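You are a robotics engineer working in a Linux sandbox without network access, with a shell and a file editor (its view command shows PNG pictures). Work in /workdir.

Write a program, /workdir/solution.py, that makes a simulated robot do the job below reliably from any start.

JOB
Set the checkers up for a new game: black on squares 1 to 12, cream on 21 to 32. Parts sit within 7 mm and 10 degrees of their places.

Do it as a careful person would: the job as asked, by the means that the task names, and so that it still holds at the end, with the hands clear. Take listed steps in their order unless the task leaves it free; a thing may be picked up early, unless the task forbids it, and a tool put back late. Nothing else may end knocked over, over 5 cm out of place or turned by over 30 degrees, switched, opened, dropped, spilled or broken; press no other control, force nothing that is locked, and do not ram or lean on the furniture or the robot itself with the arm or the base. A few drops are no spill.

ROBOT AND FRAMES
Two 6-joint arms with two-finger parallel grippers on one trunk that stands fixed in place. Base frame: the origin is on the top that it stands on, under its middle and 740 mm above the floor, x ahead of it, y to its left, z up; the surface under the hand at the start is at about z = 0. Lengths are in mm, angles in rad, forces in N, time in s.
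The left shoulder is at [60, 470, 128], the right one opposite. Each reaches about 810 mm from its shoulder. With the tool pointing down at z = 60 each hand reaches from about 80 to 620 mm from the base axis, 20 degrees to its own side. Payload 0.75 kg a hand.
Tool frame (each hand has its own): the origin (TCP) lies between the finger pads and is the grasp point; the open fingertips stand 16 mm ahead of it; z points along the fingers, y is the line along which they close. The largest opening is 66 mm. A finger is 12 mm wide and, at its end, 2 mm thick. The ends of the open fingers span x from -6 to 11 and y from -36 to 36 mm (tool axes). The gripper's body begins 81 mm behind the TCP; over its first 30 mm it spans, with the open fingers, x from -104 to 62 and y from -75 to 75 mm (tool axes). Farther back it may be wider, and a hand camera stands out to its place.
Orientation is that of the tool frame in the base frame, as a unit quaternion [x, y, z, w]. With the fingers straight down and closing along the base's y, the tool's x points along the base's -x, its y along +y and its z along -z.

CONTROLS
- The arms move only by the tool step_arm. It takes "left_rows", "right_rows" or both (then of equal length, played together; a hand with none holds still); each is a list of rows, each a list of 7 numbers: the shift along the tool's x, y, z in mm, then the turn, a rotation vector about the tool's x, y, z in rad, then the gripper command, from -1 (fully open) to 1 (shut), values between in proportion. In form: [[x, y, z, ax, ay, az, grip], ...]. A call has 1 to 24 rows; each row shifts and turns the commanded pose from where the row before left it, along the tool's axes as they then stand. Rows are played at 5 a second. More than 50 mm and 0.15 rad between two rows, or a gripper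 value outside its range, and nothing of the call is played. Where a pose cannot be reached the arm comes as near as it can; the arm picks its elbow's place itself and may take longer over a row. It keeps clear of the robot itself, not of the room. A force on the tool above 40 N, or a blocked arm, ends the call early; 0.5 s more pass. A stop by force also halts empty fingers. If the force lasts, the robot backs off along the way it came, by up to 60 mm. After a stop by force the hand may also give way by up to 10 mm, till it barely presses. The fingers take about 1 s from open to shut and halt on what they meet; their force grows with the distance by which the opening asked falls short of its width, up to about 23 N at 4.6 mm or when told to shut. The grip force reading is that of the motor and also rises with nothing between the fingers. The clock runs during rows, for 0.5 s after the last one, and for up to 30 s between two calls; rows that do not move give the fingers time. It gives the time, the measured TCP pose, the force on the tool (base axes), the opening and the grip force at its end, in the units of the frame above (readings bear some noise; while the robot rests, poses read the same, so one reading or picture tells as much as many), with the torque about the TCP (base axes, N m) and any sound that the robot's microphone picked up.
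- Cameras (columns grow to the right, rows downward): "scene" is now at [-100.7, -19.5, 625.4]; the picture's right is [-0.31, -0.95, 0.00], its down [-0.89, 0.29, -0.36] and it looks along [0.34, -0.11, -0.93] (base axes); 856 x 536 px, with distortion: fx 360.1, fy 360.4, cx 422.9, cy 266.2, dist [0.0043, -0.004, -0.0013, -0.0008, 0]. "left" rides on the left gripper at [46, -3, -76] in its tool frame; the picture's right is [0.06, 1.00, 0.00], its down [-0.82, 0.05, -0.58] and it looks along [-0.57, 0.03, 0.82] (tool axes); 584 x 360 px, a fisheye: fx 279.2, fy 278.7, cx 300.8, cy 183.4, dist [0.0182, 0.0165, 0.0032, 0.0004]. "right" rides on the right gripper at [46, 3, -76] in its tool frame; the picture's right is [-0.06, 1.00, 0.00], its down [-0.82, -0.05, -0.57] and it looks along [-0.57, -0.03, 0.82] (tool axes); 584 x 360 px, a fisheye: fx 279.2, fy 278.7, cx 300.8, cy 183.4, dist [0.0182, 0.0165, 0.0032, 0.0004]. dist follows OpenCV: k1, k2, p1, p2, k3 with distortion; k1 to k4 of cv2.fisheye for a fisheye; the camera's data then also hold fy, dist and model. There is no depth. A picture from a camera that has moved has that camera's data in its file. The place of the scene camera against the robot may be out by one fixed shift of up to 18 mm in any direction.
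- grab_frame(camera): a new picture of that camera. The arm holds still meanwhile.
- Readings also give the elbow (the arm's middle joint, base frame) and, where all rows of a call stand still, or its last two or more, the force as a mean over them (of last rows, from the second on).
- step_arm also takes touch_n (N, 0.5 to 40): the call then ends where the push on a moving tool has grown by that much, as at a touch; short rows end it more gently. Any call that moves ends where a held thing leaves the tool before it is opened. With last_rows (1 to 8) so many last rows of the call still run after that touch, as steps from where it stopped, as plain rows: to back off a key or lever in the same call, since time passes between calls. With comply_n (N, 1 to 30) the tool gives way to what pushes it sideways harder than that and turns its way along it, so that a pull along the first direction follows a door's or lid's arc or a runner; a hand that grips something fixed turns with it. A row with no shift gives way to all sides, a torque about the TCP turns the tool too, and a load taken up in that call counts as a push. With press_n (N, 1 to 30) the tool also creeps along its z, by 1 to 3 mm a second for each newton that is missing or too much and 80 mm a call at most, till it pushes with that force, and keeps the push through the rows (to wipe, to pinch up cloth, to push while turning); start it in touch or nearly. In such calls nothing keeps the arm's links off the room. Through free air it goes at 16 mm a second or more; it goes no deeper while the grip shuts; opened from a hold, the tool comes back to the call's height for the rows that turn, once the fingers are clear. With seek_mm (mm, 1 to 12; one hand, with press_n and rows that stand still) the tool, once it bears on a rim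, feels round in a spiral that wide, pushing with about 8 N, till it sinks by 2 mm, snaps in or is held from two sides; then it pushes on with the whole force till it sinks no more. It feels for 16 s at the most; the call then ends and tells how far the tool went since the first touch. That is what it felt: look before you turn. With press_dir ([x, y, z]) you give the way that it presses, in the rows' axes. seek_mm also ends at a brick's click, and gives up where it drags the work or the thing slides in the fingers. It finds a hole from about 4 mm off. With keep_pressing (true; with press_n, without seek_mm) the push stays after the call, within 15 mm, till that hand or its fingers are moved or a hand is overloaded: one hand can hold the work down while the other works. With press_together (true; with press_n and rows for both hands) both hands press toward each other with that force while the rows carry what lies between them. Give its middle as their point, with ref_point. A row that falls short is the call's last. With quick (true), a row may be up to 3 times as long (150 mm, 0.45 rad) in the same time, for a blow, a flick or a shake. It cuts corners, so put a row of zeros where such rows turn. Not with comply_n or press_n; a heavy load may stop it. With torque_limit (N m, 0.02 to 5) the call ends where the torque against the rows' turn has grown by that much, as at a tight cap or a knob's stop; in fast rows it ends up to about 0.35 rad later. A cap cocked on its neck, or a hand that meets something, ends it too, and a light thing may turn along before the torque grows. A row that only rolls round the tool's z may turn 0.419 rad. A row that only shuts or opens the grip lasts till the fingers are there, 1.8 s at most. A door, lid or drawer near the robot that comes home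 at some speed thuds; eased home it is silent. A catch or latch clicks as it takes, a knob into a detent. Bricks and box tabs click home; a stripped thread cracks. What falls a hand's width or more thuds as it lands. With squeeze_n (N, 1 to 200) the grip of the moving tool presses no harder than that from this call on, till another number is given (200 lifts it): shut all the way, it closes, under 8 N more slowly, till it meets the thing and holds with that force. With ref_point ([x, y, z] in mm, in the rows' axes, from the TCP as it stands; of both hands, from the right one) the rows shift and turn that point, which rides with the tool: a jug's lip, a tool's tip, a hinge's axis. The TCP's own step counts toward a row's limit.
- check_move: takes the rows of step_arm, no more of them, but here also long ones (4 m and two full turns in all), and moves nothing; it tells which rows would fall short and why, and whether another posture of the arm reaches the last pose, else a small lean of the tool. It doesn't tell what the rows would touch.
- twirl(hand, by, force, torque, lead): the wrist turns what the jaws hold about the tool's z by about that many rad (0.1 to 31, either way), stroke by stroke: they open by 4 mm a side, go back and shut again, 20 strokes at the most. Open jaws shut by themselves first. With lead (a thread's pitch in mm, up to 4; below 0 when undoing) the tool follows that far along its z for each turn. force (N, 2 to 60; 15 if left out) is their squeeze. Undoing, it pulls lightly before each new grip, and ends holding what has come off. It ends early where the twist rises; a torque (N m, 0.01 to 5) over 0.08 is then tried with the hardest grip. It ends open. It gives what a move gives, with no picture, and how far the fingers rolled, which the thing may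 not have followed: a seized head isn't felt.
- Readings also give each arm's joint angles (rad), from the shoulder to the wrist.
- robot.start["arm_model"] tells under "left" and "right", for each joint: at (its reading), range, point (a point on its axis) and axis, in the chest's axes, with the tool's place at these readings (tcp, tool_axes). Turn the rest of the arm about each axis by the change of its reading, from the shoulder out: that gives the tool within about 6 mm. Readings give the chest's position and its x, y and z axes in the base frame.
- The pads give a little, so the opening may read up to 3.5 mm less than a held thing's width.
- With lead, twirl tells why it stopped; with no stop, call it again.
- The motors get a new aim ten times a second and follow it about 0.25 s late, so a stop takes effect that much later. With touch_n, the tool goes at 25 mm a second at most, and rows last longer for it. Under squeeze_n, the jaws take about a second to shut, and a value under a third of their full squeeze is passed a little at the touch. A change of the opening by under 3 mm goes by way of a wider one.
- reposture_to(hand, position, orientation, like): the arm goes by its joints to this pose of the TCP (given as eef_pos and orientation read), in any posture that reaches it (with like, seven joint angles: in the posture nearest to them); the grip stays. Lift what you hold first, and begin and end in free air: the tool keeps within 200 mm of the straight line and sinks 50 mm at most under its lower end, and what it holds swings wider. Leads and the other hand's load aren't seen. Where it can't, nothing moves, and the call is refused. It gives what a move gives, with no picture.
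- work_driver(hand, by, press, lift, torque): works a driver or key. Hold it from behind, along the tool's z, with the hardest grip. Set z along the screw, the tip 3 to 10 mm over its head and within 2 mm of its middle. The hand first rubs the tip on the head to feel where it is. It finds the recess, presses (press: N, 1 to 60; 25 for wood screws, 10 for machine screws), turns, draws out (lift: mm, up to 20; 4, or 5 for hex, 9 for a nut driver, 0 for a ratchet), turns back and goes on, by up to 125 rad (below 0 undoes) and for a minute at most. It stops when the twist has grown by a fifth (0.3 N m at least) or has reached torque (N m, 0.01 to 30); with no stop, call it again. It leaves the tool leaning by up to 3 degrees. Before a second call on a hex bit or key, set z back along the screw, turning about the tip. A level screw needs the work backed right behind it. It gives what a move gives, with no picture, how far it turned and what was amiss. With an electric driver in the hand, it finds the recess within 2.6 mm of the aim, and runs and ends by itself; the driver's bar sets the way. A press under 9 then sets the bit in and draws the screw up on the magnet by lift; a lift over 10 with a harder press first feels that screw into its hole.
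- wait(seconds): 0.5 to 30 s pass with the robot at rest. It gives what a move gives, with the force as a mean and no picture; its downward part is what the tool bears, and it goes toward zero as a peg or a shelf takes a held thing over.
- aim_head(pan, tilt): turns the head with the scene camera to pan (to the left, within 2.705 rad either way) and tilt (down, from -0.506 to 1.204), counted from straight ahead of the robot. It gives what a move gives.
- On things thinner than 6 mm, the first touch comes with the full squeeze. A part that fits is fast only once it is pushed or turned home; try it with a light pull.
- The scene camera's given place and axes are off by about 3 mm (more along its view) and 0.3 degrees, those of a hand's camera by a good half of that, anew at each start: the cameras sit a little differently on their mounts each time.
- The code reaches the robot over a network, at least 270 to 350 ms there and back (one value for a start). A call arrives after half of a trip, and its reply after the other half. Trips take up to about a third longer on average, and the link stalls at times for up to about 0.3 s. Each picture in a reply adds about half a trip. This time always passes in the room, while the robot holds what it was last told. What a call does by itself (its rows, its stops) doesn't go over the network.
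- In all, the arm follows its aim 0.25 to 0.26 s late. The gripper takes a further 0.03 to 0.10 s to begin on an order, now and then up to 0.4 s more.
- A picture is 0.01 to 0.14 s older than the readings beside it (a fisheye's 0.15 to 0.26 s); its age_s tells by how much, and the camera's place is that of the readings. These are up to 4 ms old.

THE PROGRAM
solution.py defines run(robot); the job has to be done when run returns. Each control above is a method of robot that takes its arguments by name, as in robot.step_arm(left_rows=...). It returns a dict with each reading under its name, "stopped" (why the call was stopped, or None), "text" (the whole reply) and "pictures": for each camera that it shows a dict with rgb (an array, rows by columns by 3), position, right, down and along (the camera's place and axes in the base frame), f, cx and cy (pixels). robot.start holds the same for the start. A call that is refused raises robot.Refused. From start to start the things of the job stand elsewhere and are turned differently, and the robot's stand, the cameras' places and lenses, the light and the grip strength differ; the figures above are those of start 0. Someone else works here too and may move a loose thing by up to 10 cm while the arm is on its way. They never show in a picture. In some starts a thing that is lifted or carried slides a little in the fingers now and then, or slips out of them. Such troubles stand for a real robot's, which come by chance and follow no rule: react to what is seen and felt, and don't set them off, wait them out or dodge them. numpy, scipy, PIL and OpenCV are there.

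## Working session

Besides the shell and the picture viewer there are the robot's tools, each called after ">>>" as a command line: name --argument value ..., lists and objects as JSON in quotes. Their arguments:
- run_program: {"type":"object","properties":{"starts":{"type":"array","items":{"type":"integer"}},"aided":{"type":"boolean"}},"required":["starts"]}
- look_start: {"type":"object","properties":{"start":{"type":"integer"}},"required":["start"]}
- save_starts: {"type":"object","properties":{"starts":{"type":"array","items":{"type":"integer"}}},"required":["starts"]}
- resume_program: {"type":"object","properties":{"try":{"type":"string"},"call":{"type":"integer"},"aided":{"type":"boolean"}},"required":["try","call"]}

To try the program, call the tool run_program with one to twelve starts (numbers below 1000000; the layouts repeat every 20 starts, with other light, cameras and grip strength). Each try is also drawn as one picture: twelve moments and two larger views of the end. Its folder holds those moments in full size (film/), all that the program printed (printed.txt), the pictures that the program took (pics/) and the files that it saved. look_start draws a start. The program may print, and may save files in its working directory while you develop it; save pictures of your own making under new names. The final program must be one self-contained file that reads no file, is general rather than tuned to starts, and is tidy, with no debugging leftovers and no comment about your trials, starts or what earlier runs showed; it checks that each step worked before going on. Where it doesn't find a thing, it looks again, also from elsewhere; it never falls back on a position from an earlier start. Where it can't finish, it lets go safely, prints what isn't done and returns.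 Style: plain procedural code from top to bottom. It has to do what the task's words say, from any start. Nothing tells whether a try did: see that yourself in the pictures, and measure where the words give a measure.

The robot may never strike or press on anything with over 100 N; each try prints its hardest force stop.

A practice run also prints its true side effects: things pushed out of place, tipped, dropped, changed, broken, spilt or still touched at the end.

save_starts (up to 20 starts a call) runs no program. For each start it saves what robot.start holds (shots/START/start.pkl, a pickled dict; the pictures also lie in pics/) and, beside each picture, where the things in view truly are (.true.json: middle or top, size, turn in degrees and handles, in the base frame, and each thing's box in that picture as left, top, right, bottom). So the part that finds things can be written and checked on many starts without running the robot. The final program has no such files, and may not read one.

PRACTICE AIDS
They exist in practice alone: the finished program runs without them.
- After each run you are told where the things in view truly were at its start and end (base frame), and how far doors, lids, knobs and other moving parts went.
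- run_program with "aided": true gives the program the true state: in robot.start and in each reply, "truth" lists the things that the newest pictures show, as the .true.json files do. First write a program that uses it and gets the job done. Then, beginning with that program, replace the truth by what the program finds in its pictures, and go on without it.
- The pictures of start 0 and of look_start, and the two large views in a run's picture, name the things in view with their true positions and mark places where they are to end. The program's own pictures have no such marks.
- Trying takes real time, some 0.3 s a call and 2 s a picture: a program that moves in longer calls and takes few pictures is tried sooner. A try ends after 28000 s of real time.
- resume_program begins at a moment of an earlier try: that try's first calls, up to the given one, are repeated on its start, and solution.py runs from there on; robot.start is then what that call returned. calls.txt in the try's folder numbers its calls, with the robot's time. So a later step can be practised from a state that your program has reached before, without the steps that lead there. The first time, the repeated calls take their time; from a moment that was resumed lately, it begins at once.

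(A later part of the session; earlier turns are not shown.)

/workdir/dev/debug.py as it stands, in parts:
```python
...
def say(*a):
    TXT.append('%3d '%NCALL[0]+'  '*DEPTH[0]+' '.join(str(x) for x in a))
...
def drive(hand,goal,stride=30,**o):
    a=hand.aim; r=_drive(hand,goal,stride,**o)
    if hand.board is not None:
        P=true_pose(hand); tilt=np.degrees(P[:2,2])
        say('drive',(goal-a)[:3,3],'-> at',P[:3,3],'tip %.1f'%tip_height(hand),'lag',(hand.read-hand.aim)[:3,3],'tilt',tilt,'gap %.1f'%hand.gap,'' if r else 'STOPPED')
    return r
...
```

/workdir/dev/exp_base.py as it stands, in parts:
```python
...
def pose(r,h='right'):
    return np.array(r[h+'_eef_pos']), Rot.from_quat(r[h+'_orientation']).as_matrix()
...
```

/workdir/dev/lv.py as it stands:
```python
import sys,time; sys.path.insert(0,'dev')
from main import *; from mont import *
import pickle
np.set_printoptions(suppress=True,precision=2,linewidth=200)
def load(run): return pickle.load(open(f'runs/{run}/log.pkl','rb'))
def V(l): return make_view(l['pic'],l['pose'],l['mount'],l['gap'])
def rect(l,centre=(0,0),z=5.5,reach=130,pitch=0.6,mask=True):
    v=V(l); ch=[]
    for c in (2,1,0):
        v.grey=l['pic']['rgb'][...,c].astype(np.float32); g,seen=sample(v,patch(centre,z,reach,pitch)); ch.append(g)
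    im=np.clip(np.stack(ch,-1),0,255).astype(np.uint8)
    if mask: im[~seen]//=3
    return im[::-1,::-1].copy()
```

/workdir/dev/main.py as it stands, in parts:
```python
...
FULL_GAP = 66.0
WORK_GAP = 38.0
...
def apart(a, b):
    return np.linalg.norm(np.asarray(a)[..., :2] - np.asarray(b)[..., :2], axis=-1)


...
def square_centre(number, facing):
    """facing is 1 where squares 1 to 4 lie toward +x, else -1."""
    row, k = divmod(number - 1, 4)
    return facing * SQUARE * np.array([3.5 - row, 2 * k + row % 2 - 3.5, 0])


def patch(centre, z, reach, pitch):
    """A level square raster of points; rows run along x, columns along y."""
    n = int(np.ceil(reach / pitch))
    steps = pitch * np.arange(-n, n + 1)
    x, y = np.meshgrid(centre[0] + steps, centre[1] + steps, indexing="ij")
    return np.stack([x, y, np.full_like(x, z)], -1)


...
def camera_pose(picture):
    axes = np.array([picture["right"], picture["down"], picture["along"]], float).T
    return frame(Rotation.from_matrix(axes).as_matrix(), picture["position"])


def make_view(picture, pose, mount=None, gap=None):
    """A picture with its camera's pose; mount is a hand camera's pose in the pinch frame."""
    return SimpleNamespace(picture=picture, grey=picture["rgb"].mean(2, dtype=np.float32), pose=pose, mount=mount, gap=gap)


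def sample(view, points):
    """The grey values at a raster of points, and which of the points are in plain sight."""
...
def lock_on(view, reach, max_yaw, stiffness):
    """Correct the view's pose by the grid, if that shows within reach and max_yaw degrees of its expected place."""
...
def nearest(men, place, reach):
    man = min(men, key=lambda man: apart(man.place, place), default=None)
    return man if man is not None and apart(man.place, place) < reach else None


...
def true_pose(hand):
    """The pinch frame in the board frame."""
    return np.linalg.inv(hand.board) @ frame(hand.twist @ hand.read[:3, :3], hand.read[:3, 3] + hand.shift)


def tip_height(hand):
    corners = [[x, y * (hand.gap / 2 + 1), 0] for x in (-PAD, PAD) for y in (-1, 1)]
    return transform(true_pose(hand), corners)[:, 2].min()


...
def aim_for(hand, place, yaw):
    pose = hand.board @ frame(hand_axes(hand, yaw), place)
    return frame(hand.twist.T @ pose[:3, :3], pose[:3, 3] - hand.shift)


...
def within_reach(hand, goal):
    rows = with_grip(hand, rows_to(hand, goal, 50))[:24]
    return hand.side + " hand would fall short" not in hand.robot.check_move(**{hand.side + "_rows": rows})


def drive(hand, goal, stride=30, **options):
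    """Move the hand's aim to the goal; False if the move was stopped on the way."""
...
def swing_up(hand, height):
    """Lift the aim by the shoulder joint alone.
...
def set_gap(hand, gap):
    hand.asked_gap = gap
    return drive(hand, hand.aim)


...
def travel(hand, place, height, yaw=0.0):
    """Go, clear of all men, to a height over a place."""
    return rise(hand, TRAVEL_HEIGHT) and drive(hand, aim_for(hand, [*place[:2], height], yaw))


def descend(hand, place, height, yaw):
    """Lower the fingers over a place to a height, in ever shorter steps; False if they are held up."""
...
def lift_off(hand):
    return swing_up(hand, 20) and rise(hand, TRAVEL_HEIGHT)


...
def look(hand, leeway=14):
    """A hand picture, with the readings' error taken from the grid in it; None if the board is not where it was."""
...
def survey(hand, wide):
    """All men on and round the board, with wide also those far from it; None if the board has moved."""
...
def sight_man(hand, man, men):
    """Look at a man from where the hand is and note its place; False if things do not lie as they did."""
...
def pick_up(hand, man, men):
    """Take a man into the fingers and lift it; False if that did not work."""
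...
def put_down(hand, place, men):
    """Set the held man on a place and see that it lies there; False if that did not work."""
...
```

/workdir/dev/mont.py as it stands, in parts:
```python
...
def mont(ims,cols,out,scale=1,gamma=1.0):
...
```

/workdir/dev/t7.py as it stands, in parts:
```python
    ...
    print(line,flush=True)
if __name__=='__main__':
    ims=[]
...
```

View /workdir/pics/m.png

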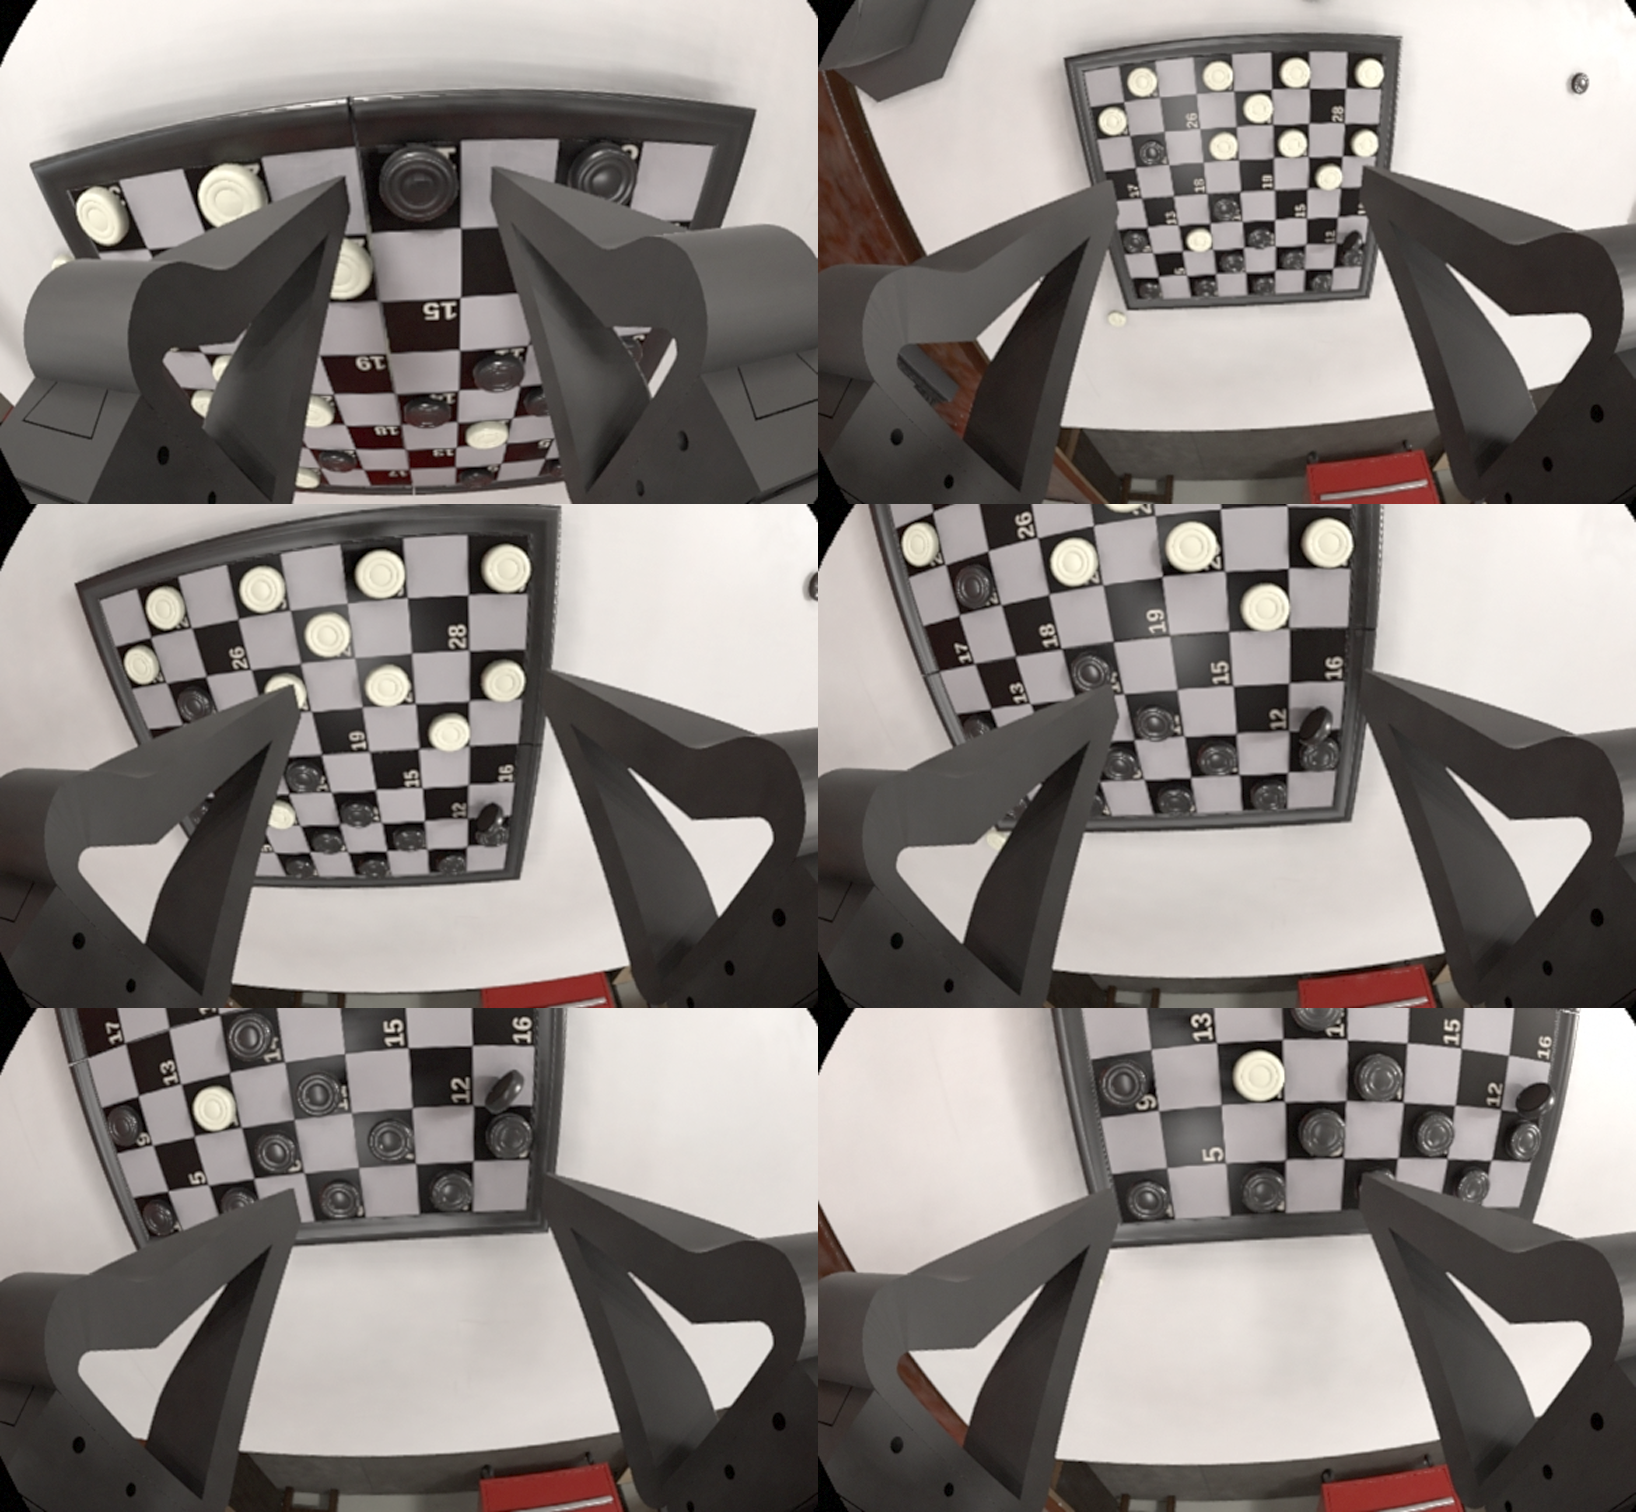

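```bash
cd /workdir && cat > dev/t15.py <<'EOF'
exec(open('dev/lv.py').read())
L=load('015_start22')
ims=[]
for i in list(range(24,31))+list(range(73,92)):
    v=V(L[i]); g,s=sample(v,patch((46,97),10,3,1))
    if s.all():
        im=rect(L[i],(46,95),8,30,0.2,False); cv2.putText(im,str(i)+str(np.round(L[i]['pose'][:3,3])),(2,12),0,0.45,(0,255,255)); ims.append(im)
mont(ims[:15],5,'pics/m.png',1,0.6)
EOF
python dev/t15.py
```

```text
(no output)
```

View /workdir/pics/m.png

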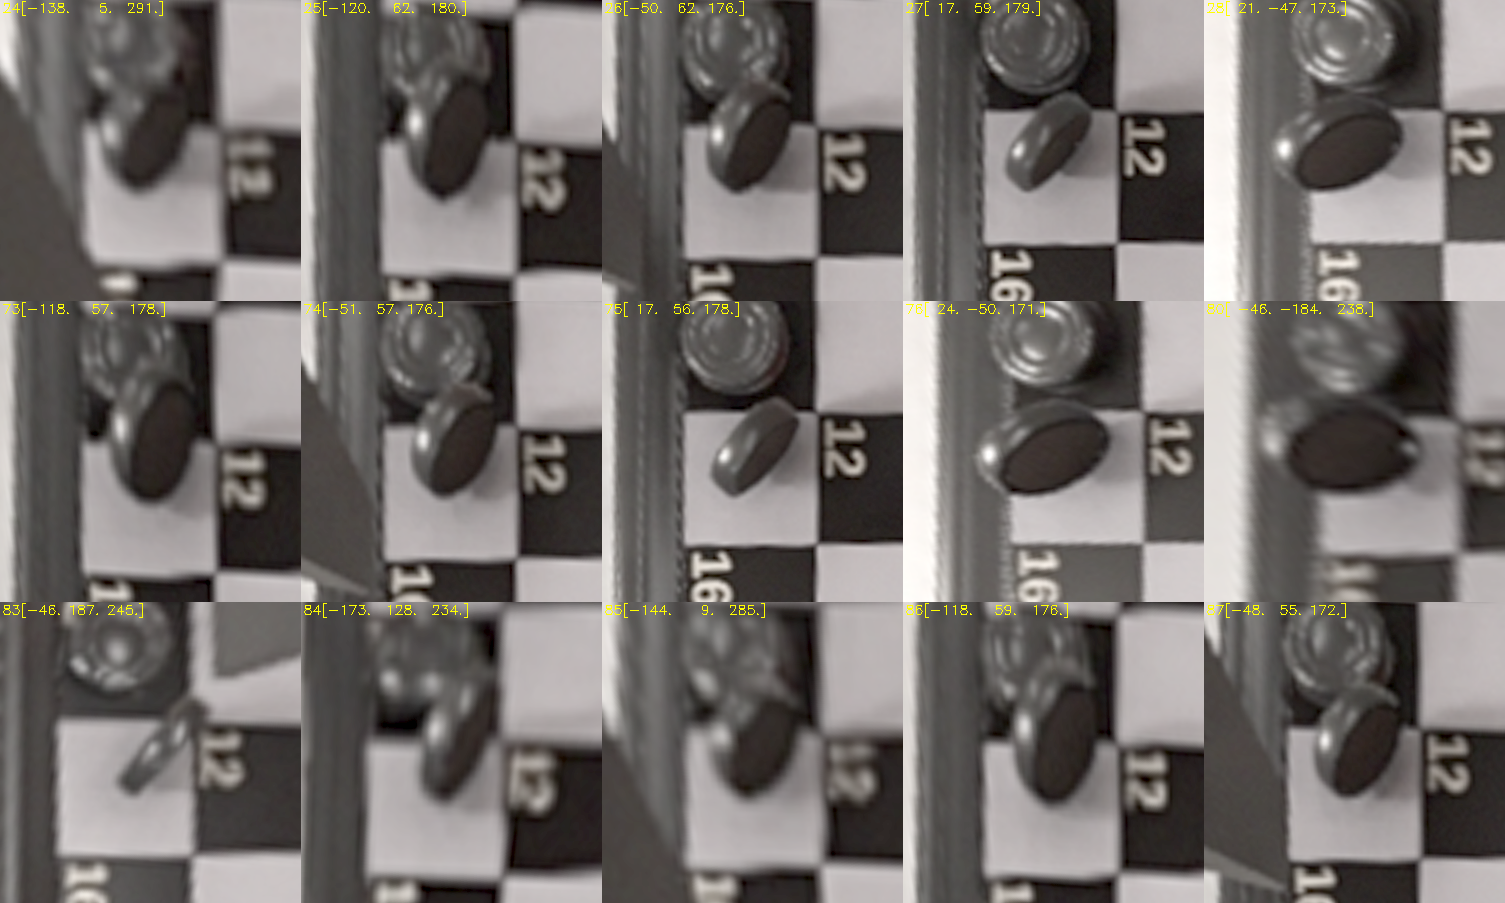

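```bash
cd /workdir && cat > dev/exp4.py <<'EOF'

RES=[]
def set_up(hand):
    men=survey(hand,False)
    home=square_centre(18,hand.facing)
    man=nearest(men,square_centre(19,hand.facing),10)
    for tip,dx,sq,wide in [(3.8,0,200,38),(2.6,0,200,38),(1.2,0,200,38),(2.0,0,2,26),(2.0,3.5,200,38),(2.0,-3.5,200,38),(2.0,0,200,24),(2.0,0,10,26)]:
        drive(hand,hand.aim,squeeze_n=200)
        if not (pick_up(hand,man,[man]+[m for m in men if m is not man]) and put_down(hand,square_centre(19,hand.facing)+[-8,-8,0],men)):
            men=survey(hand,False); man=nearest([m for m in men if m.colour=='cream'],square_centre(19,hand.facing),40)
        travel(hand,man.place,25); sight_man(hand,man,men)
        p=man.place+[dx,0,0]
        descend(hand,p,8.5,0); look(hand); descend(hand,p,tip,0); swing_up(hand,3); set_gap(hand,wide); look(hand)
        out=[]
        for k in range(7):
            s=hand.shift.copy()
            hand.asked_gap=0; drive(hand,hand.aim,squeeze_n=sq); g=hand.gap
            set_gap(hand,wide); v=look(hand,30)
            d=hand.shift-s
            out.append('%.1f:(%.0f,%.0f)'%(tip_height(hand),*d[:2]))
            if apart(true_pose(hand)[:3,3],p)>16: break
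        print(tip,dx,sq,wide,'gap %.1f'%g,' '.join(out))
        man.place=true_pose(hand)[:3,3]*[1,1,0]-[dx,0,0]
        set_gap(hand,38); lift_off(hand)
EOF
cat dev/main.py dev/debug.py dev/exp4.py > solution.py
```

```text
(no output)
```

>>> run_program --starts '[3]'

```text
start 3: the program ran to its end; ended at 747 s after 588 calls; force stops 0; side effects: none; picture: runs/016_start3/film.png
truly, at the start (base frame, mm): checker middle [351.0, -262.0, 21.0], turned 4.0 degrees; checker middle [351.0, -206.0, 21.0], turned -68.0 degrees; checker middle [351.0, -151.0, 21.0], turned -33.0 degrees; checker middle [351.0, -95.0, 21.0], turned -170.0 degrees; checker middle [323.0, -179.0, 21.0], turned -28.0 degrees; checker middle [323.0, -123.0, 21.0], turned 18.0 degrees; checker middle [324.0, -68.0, 21.0], turned 91.0 degrees; checker middle [156.0, -234.0, 21.0], turned 104.0 degrees; checker middle [157.0, -179.0, 21.0], turned -132.0 degrees; checker middle [158.0, -123.0, 21.0], turned -86.0 degrees; checker middle [158.0, -68.0, 21.0], turned -5.0 degrees; checker middle [184.0, -262.0, 21.0], turned -61.0 degrees; checker middle [184.0, -151.0, 21.0], turned -107.0 degrees; checker middle [212.0, -179.0, 21.0], turned -17.0 degrees; checker middle [214.0, -68.0, 21.0], turned -79.0 degrees; checker middle [270.0, -234.0, 21.0], turned -128.0 degrees
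truly, at the end (base frame, mm): checker middle [354.0, -329.0, 21.0], turned 14.0 degrees; checker middle [344.0, -274.0, 21.0], turned -58.0 degrees; checker middle [335.0, -220.0, 21.0], turned -22.0 degrees; checker middle [325.0, -165.0, 21.0], turned -160.0 degrees; checker middle [313.0, -252.0, 21.0], turned -17.0 degrees; checker middle [303.0, -197.0, 21.0], turned 28.0 degrees; checker middle [293.0, -143.0, 21.0], turned 101.0 degrees; checker middle [158.0, -336.0, 21.0], turned 114.0 degrees; checker middle [149.0, -281.0, 21.0], turned -122.0 degrees; checker middle [140.0, -227.0, 21.0], turned -75.0 degrees; checker middle [130.0, -172.0, 21.0], turned 5.0 degrees; checker middle [190.0, -358.0, 21.0], turned -51.0 degrees; checker middle [170.0, -249.0, 21.0], turned -97.0 degrees; checker middle [199.0, -280.0, 21.0], turned -10.0 degrees; checker middle [185.0, -162.0, 21.0], turned -69.0 degrees; checker middle [270.0, -316.0, 21.0], turned -118.0 degrees
3.8 0 200 38 gap 19.7 2.2:(-1,-0) 2.3:(-0,1) 2.4:(-0,1) 2.4:(-0,1) 2.4:(-0,1) 2.5:(0,2) 2.5:(-0,2)
2.6 0 200 38 gap 19.8 1.5:(1,5) 1.5:(3,6) 1.4:(0,2) 1.6:(1,5)
1.2 0 200 38 gap 19.6 0.2:(-2,-4) 0.2:(0,-1) 0.2:(-1,-7) 0.2:(0,6) 0.2:(0,1) 0.3:(2,5) 0.2:(-0,-3)
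2.0 0 2 26 gap 21.0 1.6:(0,-0) 1.2:(1,11) 1.3:(1,1) 1.3:(-0,0) 1.3:(1,-1) 1.4:(1,5)
2.0 3.5 200 38 gap 19.4 1.9:(-1,-4) 2.0:(-0,0) 2.1:(-0,-1) 2.2:(-0,-1) 2.3:(-0,1) 2.5:(0,1) 2.6:(-0,1)
2.0 -3.5 200 38 gap 19.7 1.2:(0,1) 1.3:(-1,0) 1.4:(-0,4) 1.4:(2,5) 1.4:(0,1) 1.4:(2,3) 1.4:(0,1)
2.0 0 200 24 gap 19.7 1.4:(-1,-1) 1.3:(0,5) 1.4:(-0,2) 1.5:(-0,2) 1.6:(0,2) 1.6:(-0,5) 1.7:(0,0)
2.0 0 10 26 gap 20.3 1.5:(-0,-0) 1.6:(1,2) 1.7:(-1,1) 1.8:(0,1) 1.8:(-0,-1) 1.9:(-1,0) 2.1:(4,8)
The checkers are set up.
calls 588 surveys 2 picks 8 fails 1 cpu 41
```

```bash
cd /workdir && cat > dev/scramble.py <<'EOF'

def tip_out(hand,man,men,spot,pitch,height=62):
    if not pick_up(hand,man,men):
        set_gap(hand,WORK_GAP); lift_off(hand); hand.held=None; return
    travel(hand,spot,height+15)
    g=aim_for(hand,[*spot[:2],height],0.0); g[:3,:3]=g[:3,:3]@Rotation.from_rotvec([0,pitch,0]).as_matrix()
    drive(hand,g); set_gap(hand,WORK_GAP); hand.held=None
    g[2,3]+=30; drive(hand,g)
    drive(hand,aim_for(hand,[*spot[:2],90],0.0))
EOF
cat > dev/exp4.py <<'EOF'

def set_up(hand):
    men=survey(hand,False)
    rng=np.random.default_rng(int(abs(hand.shift[0])*1000))
    order=[29,1,30,2,31,3,32,4]
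    for k,n in enumerate(order):
        man=nearest(men,square_centre(n,hand.facing),8)
        if man is None: continue
        spot=np.array([rng.uniform(-25,5),-75+21*k,0])
        tip_out(hand,man,men,spot,-rng.uniform(0.9,1.3))
    say('FINAL'); men=survey(hand,True)
    for y in (-75,-25,25,75):
        for x in (-40,20,70): travel(hand,[x,y,0],45); look(hand)
EOF
cat dev/main.py dev/debug.py dev/scramble.py dev/exp4.py > solution.py
```

```text
(no output)
```

>>> run_program --starts '[3,10]'

```text
start 3: the program ran to its end; ended at 206 s after 145 calls; force stops 2, the hardest at 40 N; side effects: none; picture: runs/017_start3/film.png
truly, at the start (base frame, mm): checker middle [351.0, -262.0, 21.0], turned 4.0 degrees; checker middle [351.0, -206.0, 21.0], turned -68.0 degrees; checker middle [351.0, -151.0, 21.0], turned -33.0 degrees; checker middle [351.0, -95.0, 21.0], turned -170.0 degrees; checker middle [323.0, -179.0, 21.0], turned -28.0 degrees; checker middle [323.0, -123.0, 21.0], turned 18.0 degrees; checker middle [324.0, -68.0, 21.0], turned 91.0 degrees; checker middle [156.0, -234.0, 21.0], turned 104.0 degrees; checker middle [157.0, -179.0, 21.0], turned -132.0 degrees; checker middle [158.0, -123.0, 21.0], turned -86.0 degrees; checker middle [158.0, -68.0, 21.0], turned -5.0 degrees; checker middle [184.0, -262.0, 21.0], turned -61.0 degrees; checker middle [184.0, -151.0, 21.0], turned -107.0 degrees; checker middle [212.0, -179.0, 21.0], turned -17.0 degrees; checker middle [214.0, -68.0, 21.0], turned -79.0 degrees; checker middle [270.0, -234.0, 21.0], turned -128.0 degrees
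truly, at the end (base frame, mm): checker middle [338.0, -204.0, 21.0], turned 40.0 degrees; checker middle [358.0, -139.0, 23.0], turned -133.0 degrees; checker middle [399.0, -127.0, 21.0], turned -33.0 degrees; checker middle [399.0, -72.0, 21.0], turned -170.0 degrees; checker middle [371.0, -155.0, 21.0], turned -28.0 degrees; checker middle [371.0, -100.0, 21.0], turned 18.0 degrees; checker middle [372.0, -44.0, 21.0], turned 91.0 degrees; checker middle [383.0, -223.0, 28.0], turned 87.0 degrees; checker middle [205.0, -155.0, 21.0], turned -132.0 degrees; checker middle [279.0, -130.0, 26.0], turned -84.0 degrees; checker middle [206.0, -44.0, 21.0], turned -6.0 degrees; checker middle [231.0, -238.0, 21.0], turned -61.0 degrees; checker middle [227.0, -115.0, 21.0], turned -85.0 degrees; checker middle [246.0, -140.0, 21.0], turned -17.0 degrees; checker middle [262.0, -44.0, 21.0], turned -79.0 degrees; checker middle [317.0, -211.0, 21.0], turned -128.0 degrees
The checkers are set up.
calls 145 surveys 2 picks 8 fails 4 cpu 15

start 10: the program ran to its end; ended at 248 s after 185 calls; force stops 1, the hardest at 40 N; side effects: none; picture: runs/017_start10/film.png
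truly, at the start (base frame, mm): checker middle [351.0, -262.0, 21.0], turned 4.0 degrees; checker middle [351.0, -206.0, 21.0], turned -68.0 degrees; checker middle [351.0, -151.0, 21.0], turned -33.0 degrees; checker middle [351.0, -95.0, 21.0], turned -170.0 degrees; checker middle [323.0, -179.0, 21.0], turned -28.0 degrees; checker middle [323.0, -123.0, 21.0], turned 18.0 degrees; checker middle [324.0, -68.0, 21.0], turned 91.0 degrees; checker middle [156.0, -234.0, 21.0], turned 104.0 degrees; checker middle [157.0, -179.0, 21.0], turned -132.0 degrees; checker middle [158.0, -123.0, 21.0], turned -86.0 degrees; checker middle [158.0, -68.0, 21.0], turned -5.0 degrees; checker middle [184.0, -262.0, 21.0], turned -61.0 degrees; checker middle [184.0, -151.0, 21.0], turned -107.0 degrees; checker middle [212.0, -179.0, 21.0], turned -17.0 degrees; checker middle [214.0, -68.0, 21.0], turned -79.0 degrees; checker middle [270.0, -234.0, 21.0], turned -128.0 degrees
truly, at the end (base frame, mm): checker middle [349.0, -273.0, 21.0], turned 2.0 degrees; checker middle [334.0, -202.0, 21.0], turned -64.0 degrees; checker middle [350.0, -160.0, 21.0], turned -35.0 degrees; checker middle [353.0, -103.0, 21.0], turned -172.0 degrees; checker middle [354.0, -181.0, 21.0], turned -32.0 degrees; checker middle [323.0, -131.0, 21.0], turned 16.0 degrees; checker middle [325.0, -76.0, 21.0], turned 89.0 degrees; checker middle [325.0, -249.0, 21.0], turned 70.0 degrees; checker middle [155.0, -180.0, 21.0], turned -134.0 degrees; checker middle [158.0, -125.0, 21.0], turned -88.0 degrees; checker middle [331.0, -103.0, 21.0], turned 43.0 degrees; checker middle [178.0, -264.0, 21.0], turned -64.0 degrees; checker middle [172.0, -143.0, 21.0], turned -111.0 degrees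; checker middle [190.0, -163.0, 21.0], turned -33.0 degrees; checker middle [216.0, -72.0, 21.0], turned -81.0 degrees; checker middle [265.0, -240.0, 21.0], turned -130.0 degrees
The checkers are set up.
calls 185 surveys 2 picks 8 fails 6 cpu 29
```

```bash
cd /workdir && for r in 3 10; do grep -A400 FINAL runs/017_start$r/trace.txt | grep -E "< survey" | cut -c1-1200;  grep -A400 FINAL runs/017_start$r/trace.txt | grep -o "look #[0-9]*" | tr '\n' ' '; done
```

```text
119 < survey  = None
look #17 look #18 look #19 look #20 look #21 look #22 look #23 look #24 look #25 look #26 look #27 look #28 look #29 159 < survey  = [c(-80.6,26.8,0|0.82,0.96) c(-95.8,44.6,0|0.82,1.00) c(-13.6,16.9,0|0.79,1.27) c(42.7,-38.7,0|0.79,1.31) c(-70.1,-94.0,0|0.78,1.15) c(-39.8,99.8,0|0.77,1.04) c(-11.3,72.3,0|0.77,1.37) c(-96.3,-11.2,0|0.76,1.42) b(-41.0,-69.2,0|0.74,0.27) c(76.0,73.3,0|0.72,1.40) b(12.8,41.2,0|0.71,0.29) b(68.6,44.0,0|0.71,0.28) b(76.5,-72.9,0|0.69,0.33) c(-61.5,7.7,0|0.69,1.04) b(13.1,-13.2,0|0.67,0.26) b(15.7,-66.6,0|0.64,0.31) b(96.8,17.5,0|0.62,0.24) b(100.3,-95.6,0|0.61,0.22) b(83.4,-25.9,0|0.57,0.27) b(15.3,99.3,0|0.52,0.28) b(69.2,99.6,0|0.52,0.27) b(98.6,73.7,0|0.50,0.20) b(101.4,-4.2,0|0.38,0.32) c(103.1,-177.8,-18|0.56,0.98) b(86.1,173.0,-18|0.46,0.19)]
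look #19 look #20 look #21 look #22 look #23 look #24 look #25 look #26 look #27 look #28 look #29 look #30 look #31 look #32 look #33 look #34 look #35 look #36 look #37 look #38 look #39 look #40 look #41 look #42 
```

```bash
cd /workdir && cat > dev/t15.py <<'EOF'
exec(open('dev/lv.py').read())
def fuse(Ls,z=5.5,reach=135,pitch=0.35):
    pts=patch((0,0),z,reach,pitch); acc=0; tot=1e-9
    for l in Ls:
        v=V(l); ch=[]
        for c in (2,1,0):
            v.grey=l['pic']['rgb'][...,c].astype(np.float32); g,seen=sample(v,pts); ch.append(g)
        s=v.pose[:3,3]-pts; w=seen*(s[...,2]**2/(s**2).sum(-1))**16
        acc=acc+w[...,None]*np.stack(ch,-1); tot=tot+w
    return np.clip(acc/tot[...,None],0,255).astype(np.uint8)[::-1,::-1].copy()
if __name__=='__main__':
    A=load('017_start3'); B=load('017_start10')
    a=[]
    for l in A[17:]:
        v=V(l)
        if not l['ok']:
            if not lock_on(v,90,10,10): continue
            l['pose']=v.pose
        a.append(l)
    mont([fuse(a),fuse(B[20:26])],2,'pics/m.png',1,0.7)
EOF
python dev/t15.py
```

```text
(no output)
```

View /workdir/pics/m.png

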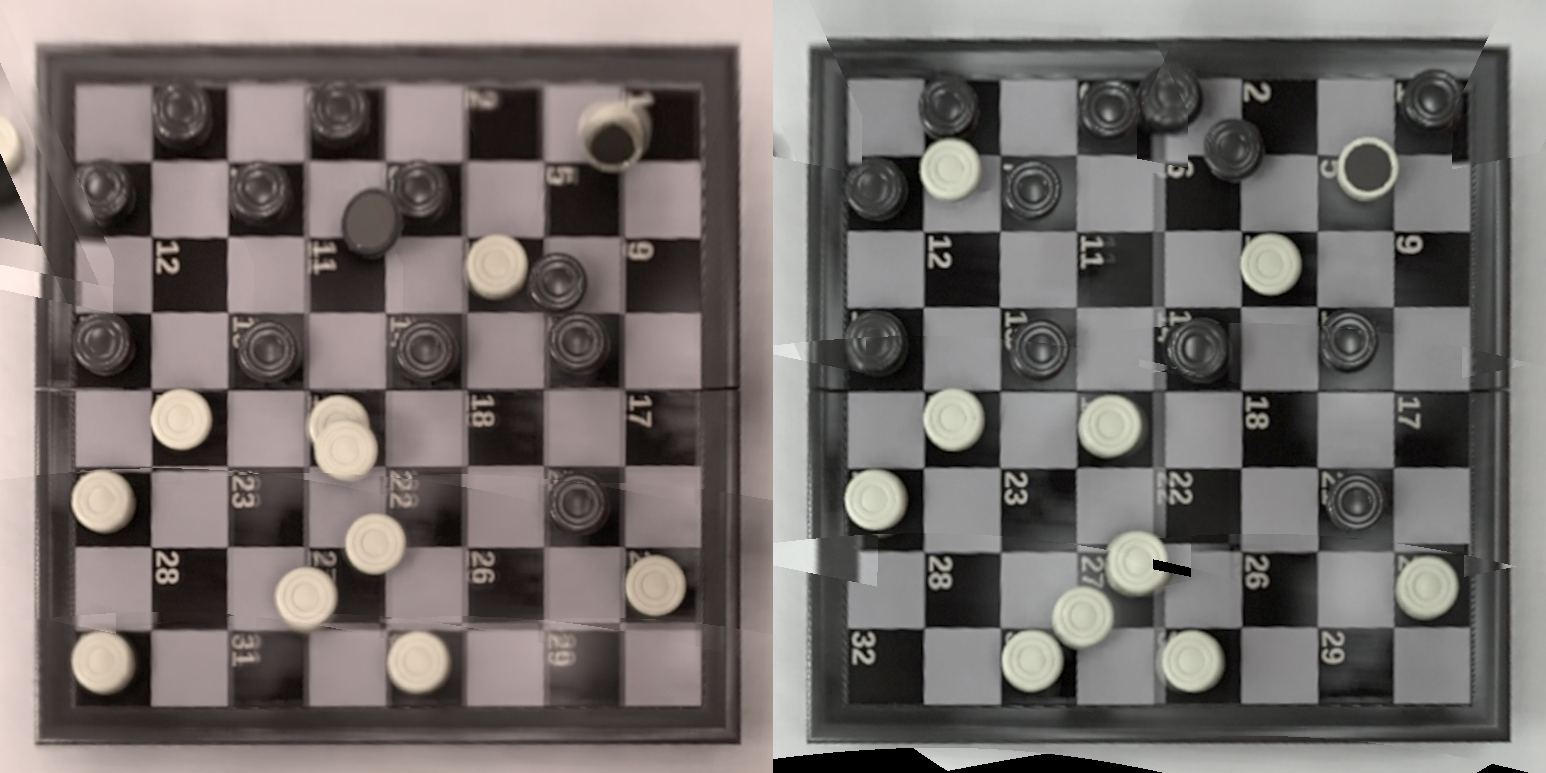

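```bash
cd /workdir && cat > dev/t16.py <<'EOF'
exec(open('dev/lv.py').read())
import glob
ims=[]
for s in range(20):
    st=pickle.load(open(f'shots/{s}/start.pkl','rb')); p=st['pictures']['scene']
    v=make_view(p,camera_pose(p))
    g,seen=sample(v,patch((270,-90),3,400,2.0)); g=g[55:-55]
    im=cv2.cvtColor(np.clip(g*255/np.percentile(g,99),0,255).astype(np.uint8)[::-1,::-1].copy(),cv2.COLOR_GRAY2BGR)
    def px(x,y): return int((310-y)/2),int((270+290-x)/2)
    cv2.circle(im,px(60,-470),int(625/2),(0,0,255)); cv2.circle(im,px(60,470),int(625/2),(0,160,0))
    cv2.putText(im,str(s),(4,18),0,0.6,(0,255,255),2); ims.append(im)
mont(ims,4,'pics/m.png')
EOF
python dev/t16.py
```

```text
(no output)
```

View /workdir/pics/m.png

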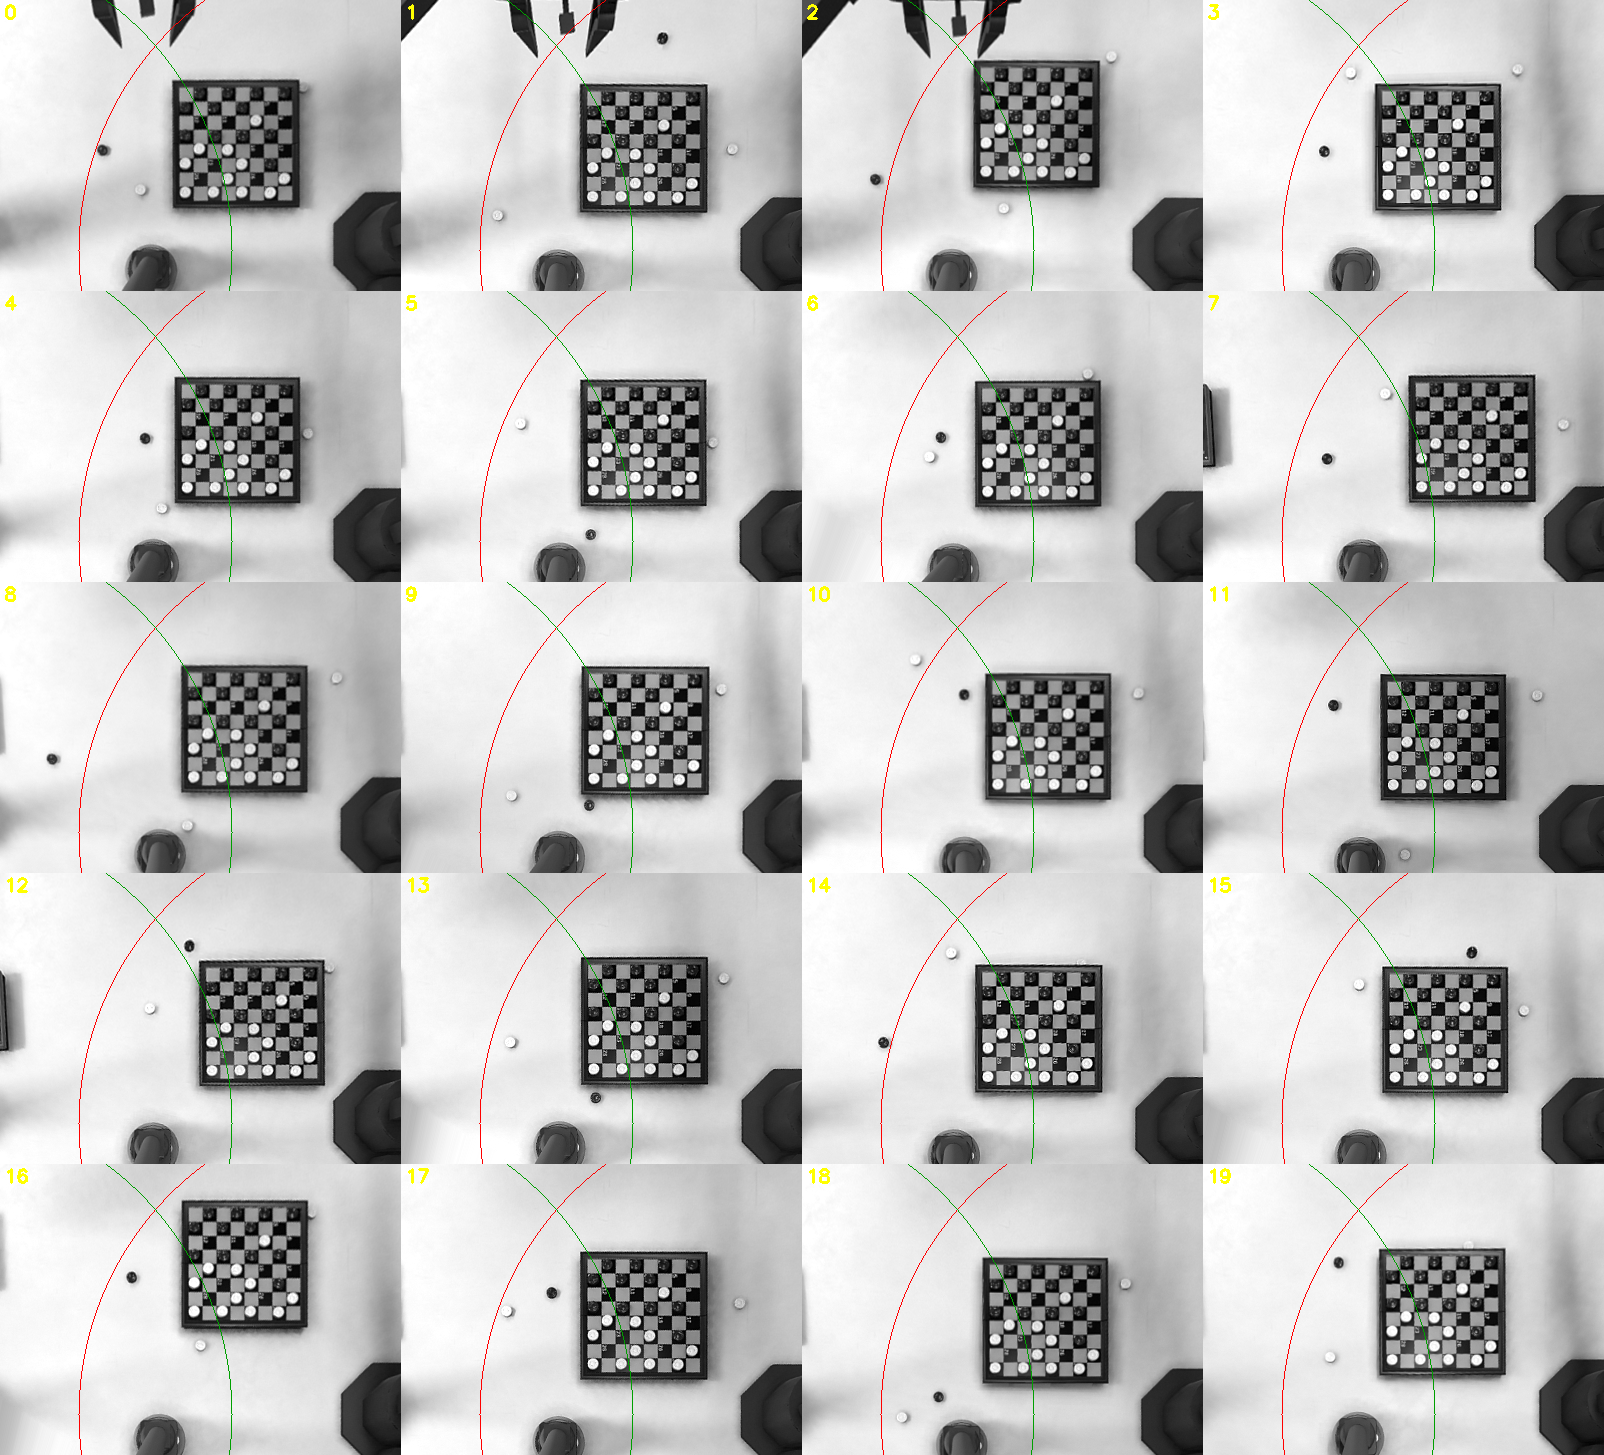

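```bash
cd /workdir && cat > dev/scramble.py <<'EOF'

def tip_out(hand,man,men,spot,roll,height=85):
    if not pick_up(hand,man,men):
        set_gap(hand,WORK_GAP); lift_off(hand); hand.held=None; return False
    travel(hand,spot,height+15)
    g=aim_for(hand,[*spot[:2],height],0.0); g[:3,:3]=g[:3,:3]@Rotation.from_rotvec([roll,0,0]).as_matrix()
    if not within_reach(hand,g): say('no reach')
    drive(hand,g); set_gap(hand,FULL_GAP); hand.held=None
    g=g.copy(); g[:3,3]-=45*g[:3,2]; drive(hand,g)
    drive(hand,aim_for(hand,[*spot[:2],110],0.0))
    return True
EOF
cat > dev/exp4.py <<'EOF'

def set_up(hand):
    men=survey(hand,False)
    rng=np.random.default_rng(int(abs(hand.shift[0])*1000))
    order=[29,1,30,2,31,3,32,4,25,8]
    for k,n in enumerate(order):
        man=nearest(men,square_centre(n,hand.facing),8)
        if man is None: continue
        spot=np.array([rng.uniform(-40,40),rng.uniform(-60,60) if k<6 else -185,0])
        if k>=6: spot[0]=30*k-170
        if not tip_out(hand,man,men,spot,-rng.uniform(1.35,1.6)): men=survey(hand,False)
    say('FINAL'); men=survey(hand,True)
    for y in (-75,-25,25,75):
        for x in (-40,20,70): travel(hand,[x,y,0],45); look(hand)
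    for x in (0,60,120): travel(hand,[x,-180,0],30); look(hand)
EOF
cat dev/main.py dev/debug.py dev/scramble.py dev/exp4.py > solution.py
```

```text
(no output)
```

>>> run_program --starts '[8]'

```text
start 8: the program ran to its end; ended at 491 s after 334 calls; force stops 0; side effects: none; picture: runs/018_start8/film.png
truly, at the start (base frame, mm): checker middle [351.0, -262.0, 21.0], turned 4.0 degrees; checker middle [351.0, -206.0, 21.0], turned -68.0 degrees; checker middle [352.0, -151.0, 21.0], turned -33.0 degrees; checker middle [351.0, -95.0, 21.0], turned -170.0 degrees; checker middle [323.0, -178.0, 21.0], turned -28.0 degrees; checker middle [323.0, -123.0, 21.0], turned 18.0 degrees; checker middle [324.0, -68.0, 21.0], turned 91.0 degrees; checker middle [156.0, -234.0, 21.0], turned 104.0 degrees; checker middle [157.0, -178.0, 21.0], turned -132.0 degrees; checker middle [158.0, -123.0, 21.0], turned -86.0 degrees; checker middle [158.0, -68.0, 21.0], turned -5.0 degrees; checker middle [184.0, -262.0, 21.0], turned -61.0 degrees; checker middle [184.0, -151.0, 21.0], turned -107.0 degrees; checker middle [212.0, -178.0, 21.0], turned -17.0 degrees; checker middle [214.0, -68.0, 21.0], turned -79.0 degrees; checker middle [270.0, -234.0, 21.0], turned -128.0 degrees
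truly, at the end (base frame, mm): checker middle [317.0, -212.0, 21.0], turned 142.0 degrees; checker middle [342.0, -216.0, 21.0], turned -66.0 degrees; checker middle [247.0, -174.0, 23.0], turned 18.0 degrees; checker middle [312.0, -426.0, 3.0], turned -170.0 degrees; checker middle [313.0, -190.0, 21.0], turned -26.0 degrees; checker middle [311.0, -134.0, 21.0], turned 20.0 degrees; checker middle [310.0, -79.0, 21.0], turned 93.0 degrees; checker middle [251.0, -117.0, 21.0], turned 14.0 degrees; checker middle [301.0, -57.0, 23.0], turned 150.0 degrees; checker middle [268.0, -171.0, 21.0], turned -114.0 degrees; checker middle [144.0, -84.0, 21.0], turned -3.0 degrees; checker middle [332.0, -352.0, 3.0], turned -131.0 degrees; checker middle [173.0, -167.0, 21.0], turned -105.0 degrees; checker middle [202.0, -193.0, 21.0], turned -15.0 degrees; checker middle [200.0, -83.0, 21.0], turned -77.0 degrees; checker middle [262.0, -247.0, 21.0], turned -126.0 degrees
The checkers are set up.
calls 334 surveys 5 picks 10 fails 3 cpu 66
```

```bash
cd /workdir && cat > dev/t17.py <<'EOF'
exec(open('dev/t15.py').read().split("if __name__")[0])
import re
def final(run):
    T=open(f'runs/{run}/trace.txt').read().split('FINAL')[1]
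    L=load(run); return [L[int(i)] for i in re.findall(r'look #(\d+)',T)]
if __name__=='__main__':
    ims=[]
    for r in sys.argv[1:]:
        F=final(r); print(r,len(F))
        ims+=[fuse(F[1:7]),fuse(F,-12.5,290,0.75)]
    mont(ims,2,'pics/m.png',1,0.7)
EOF
python dev/t17.py 018_start8; grep -c "no reach" runs/018_start8/trace.txt; grep "!! stopped" runs/018_start8/trace.txt | cut -c1-150 | head -5
```

```text
018_start8 28
0
```

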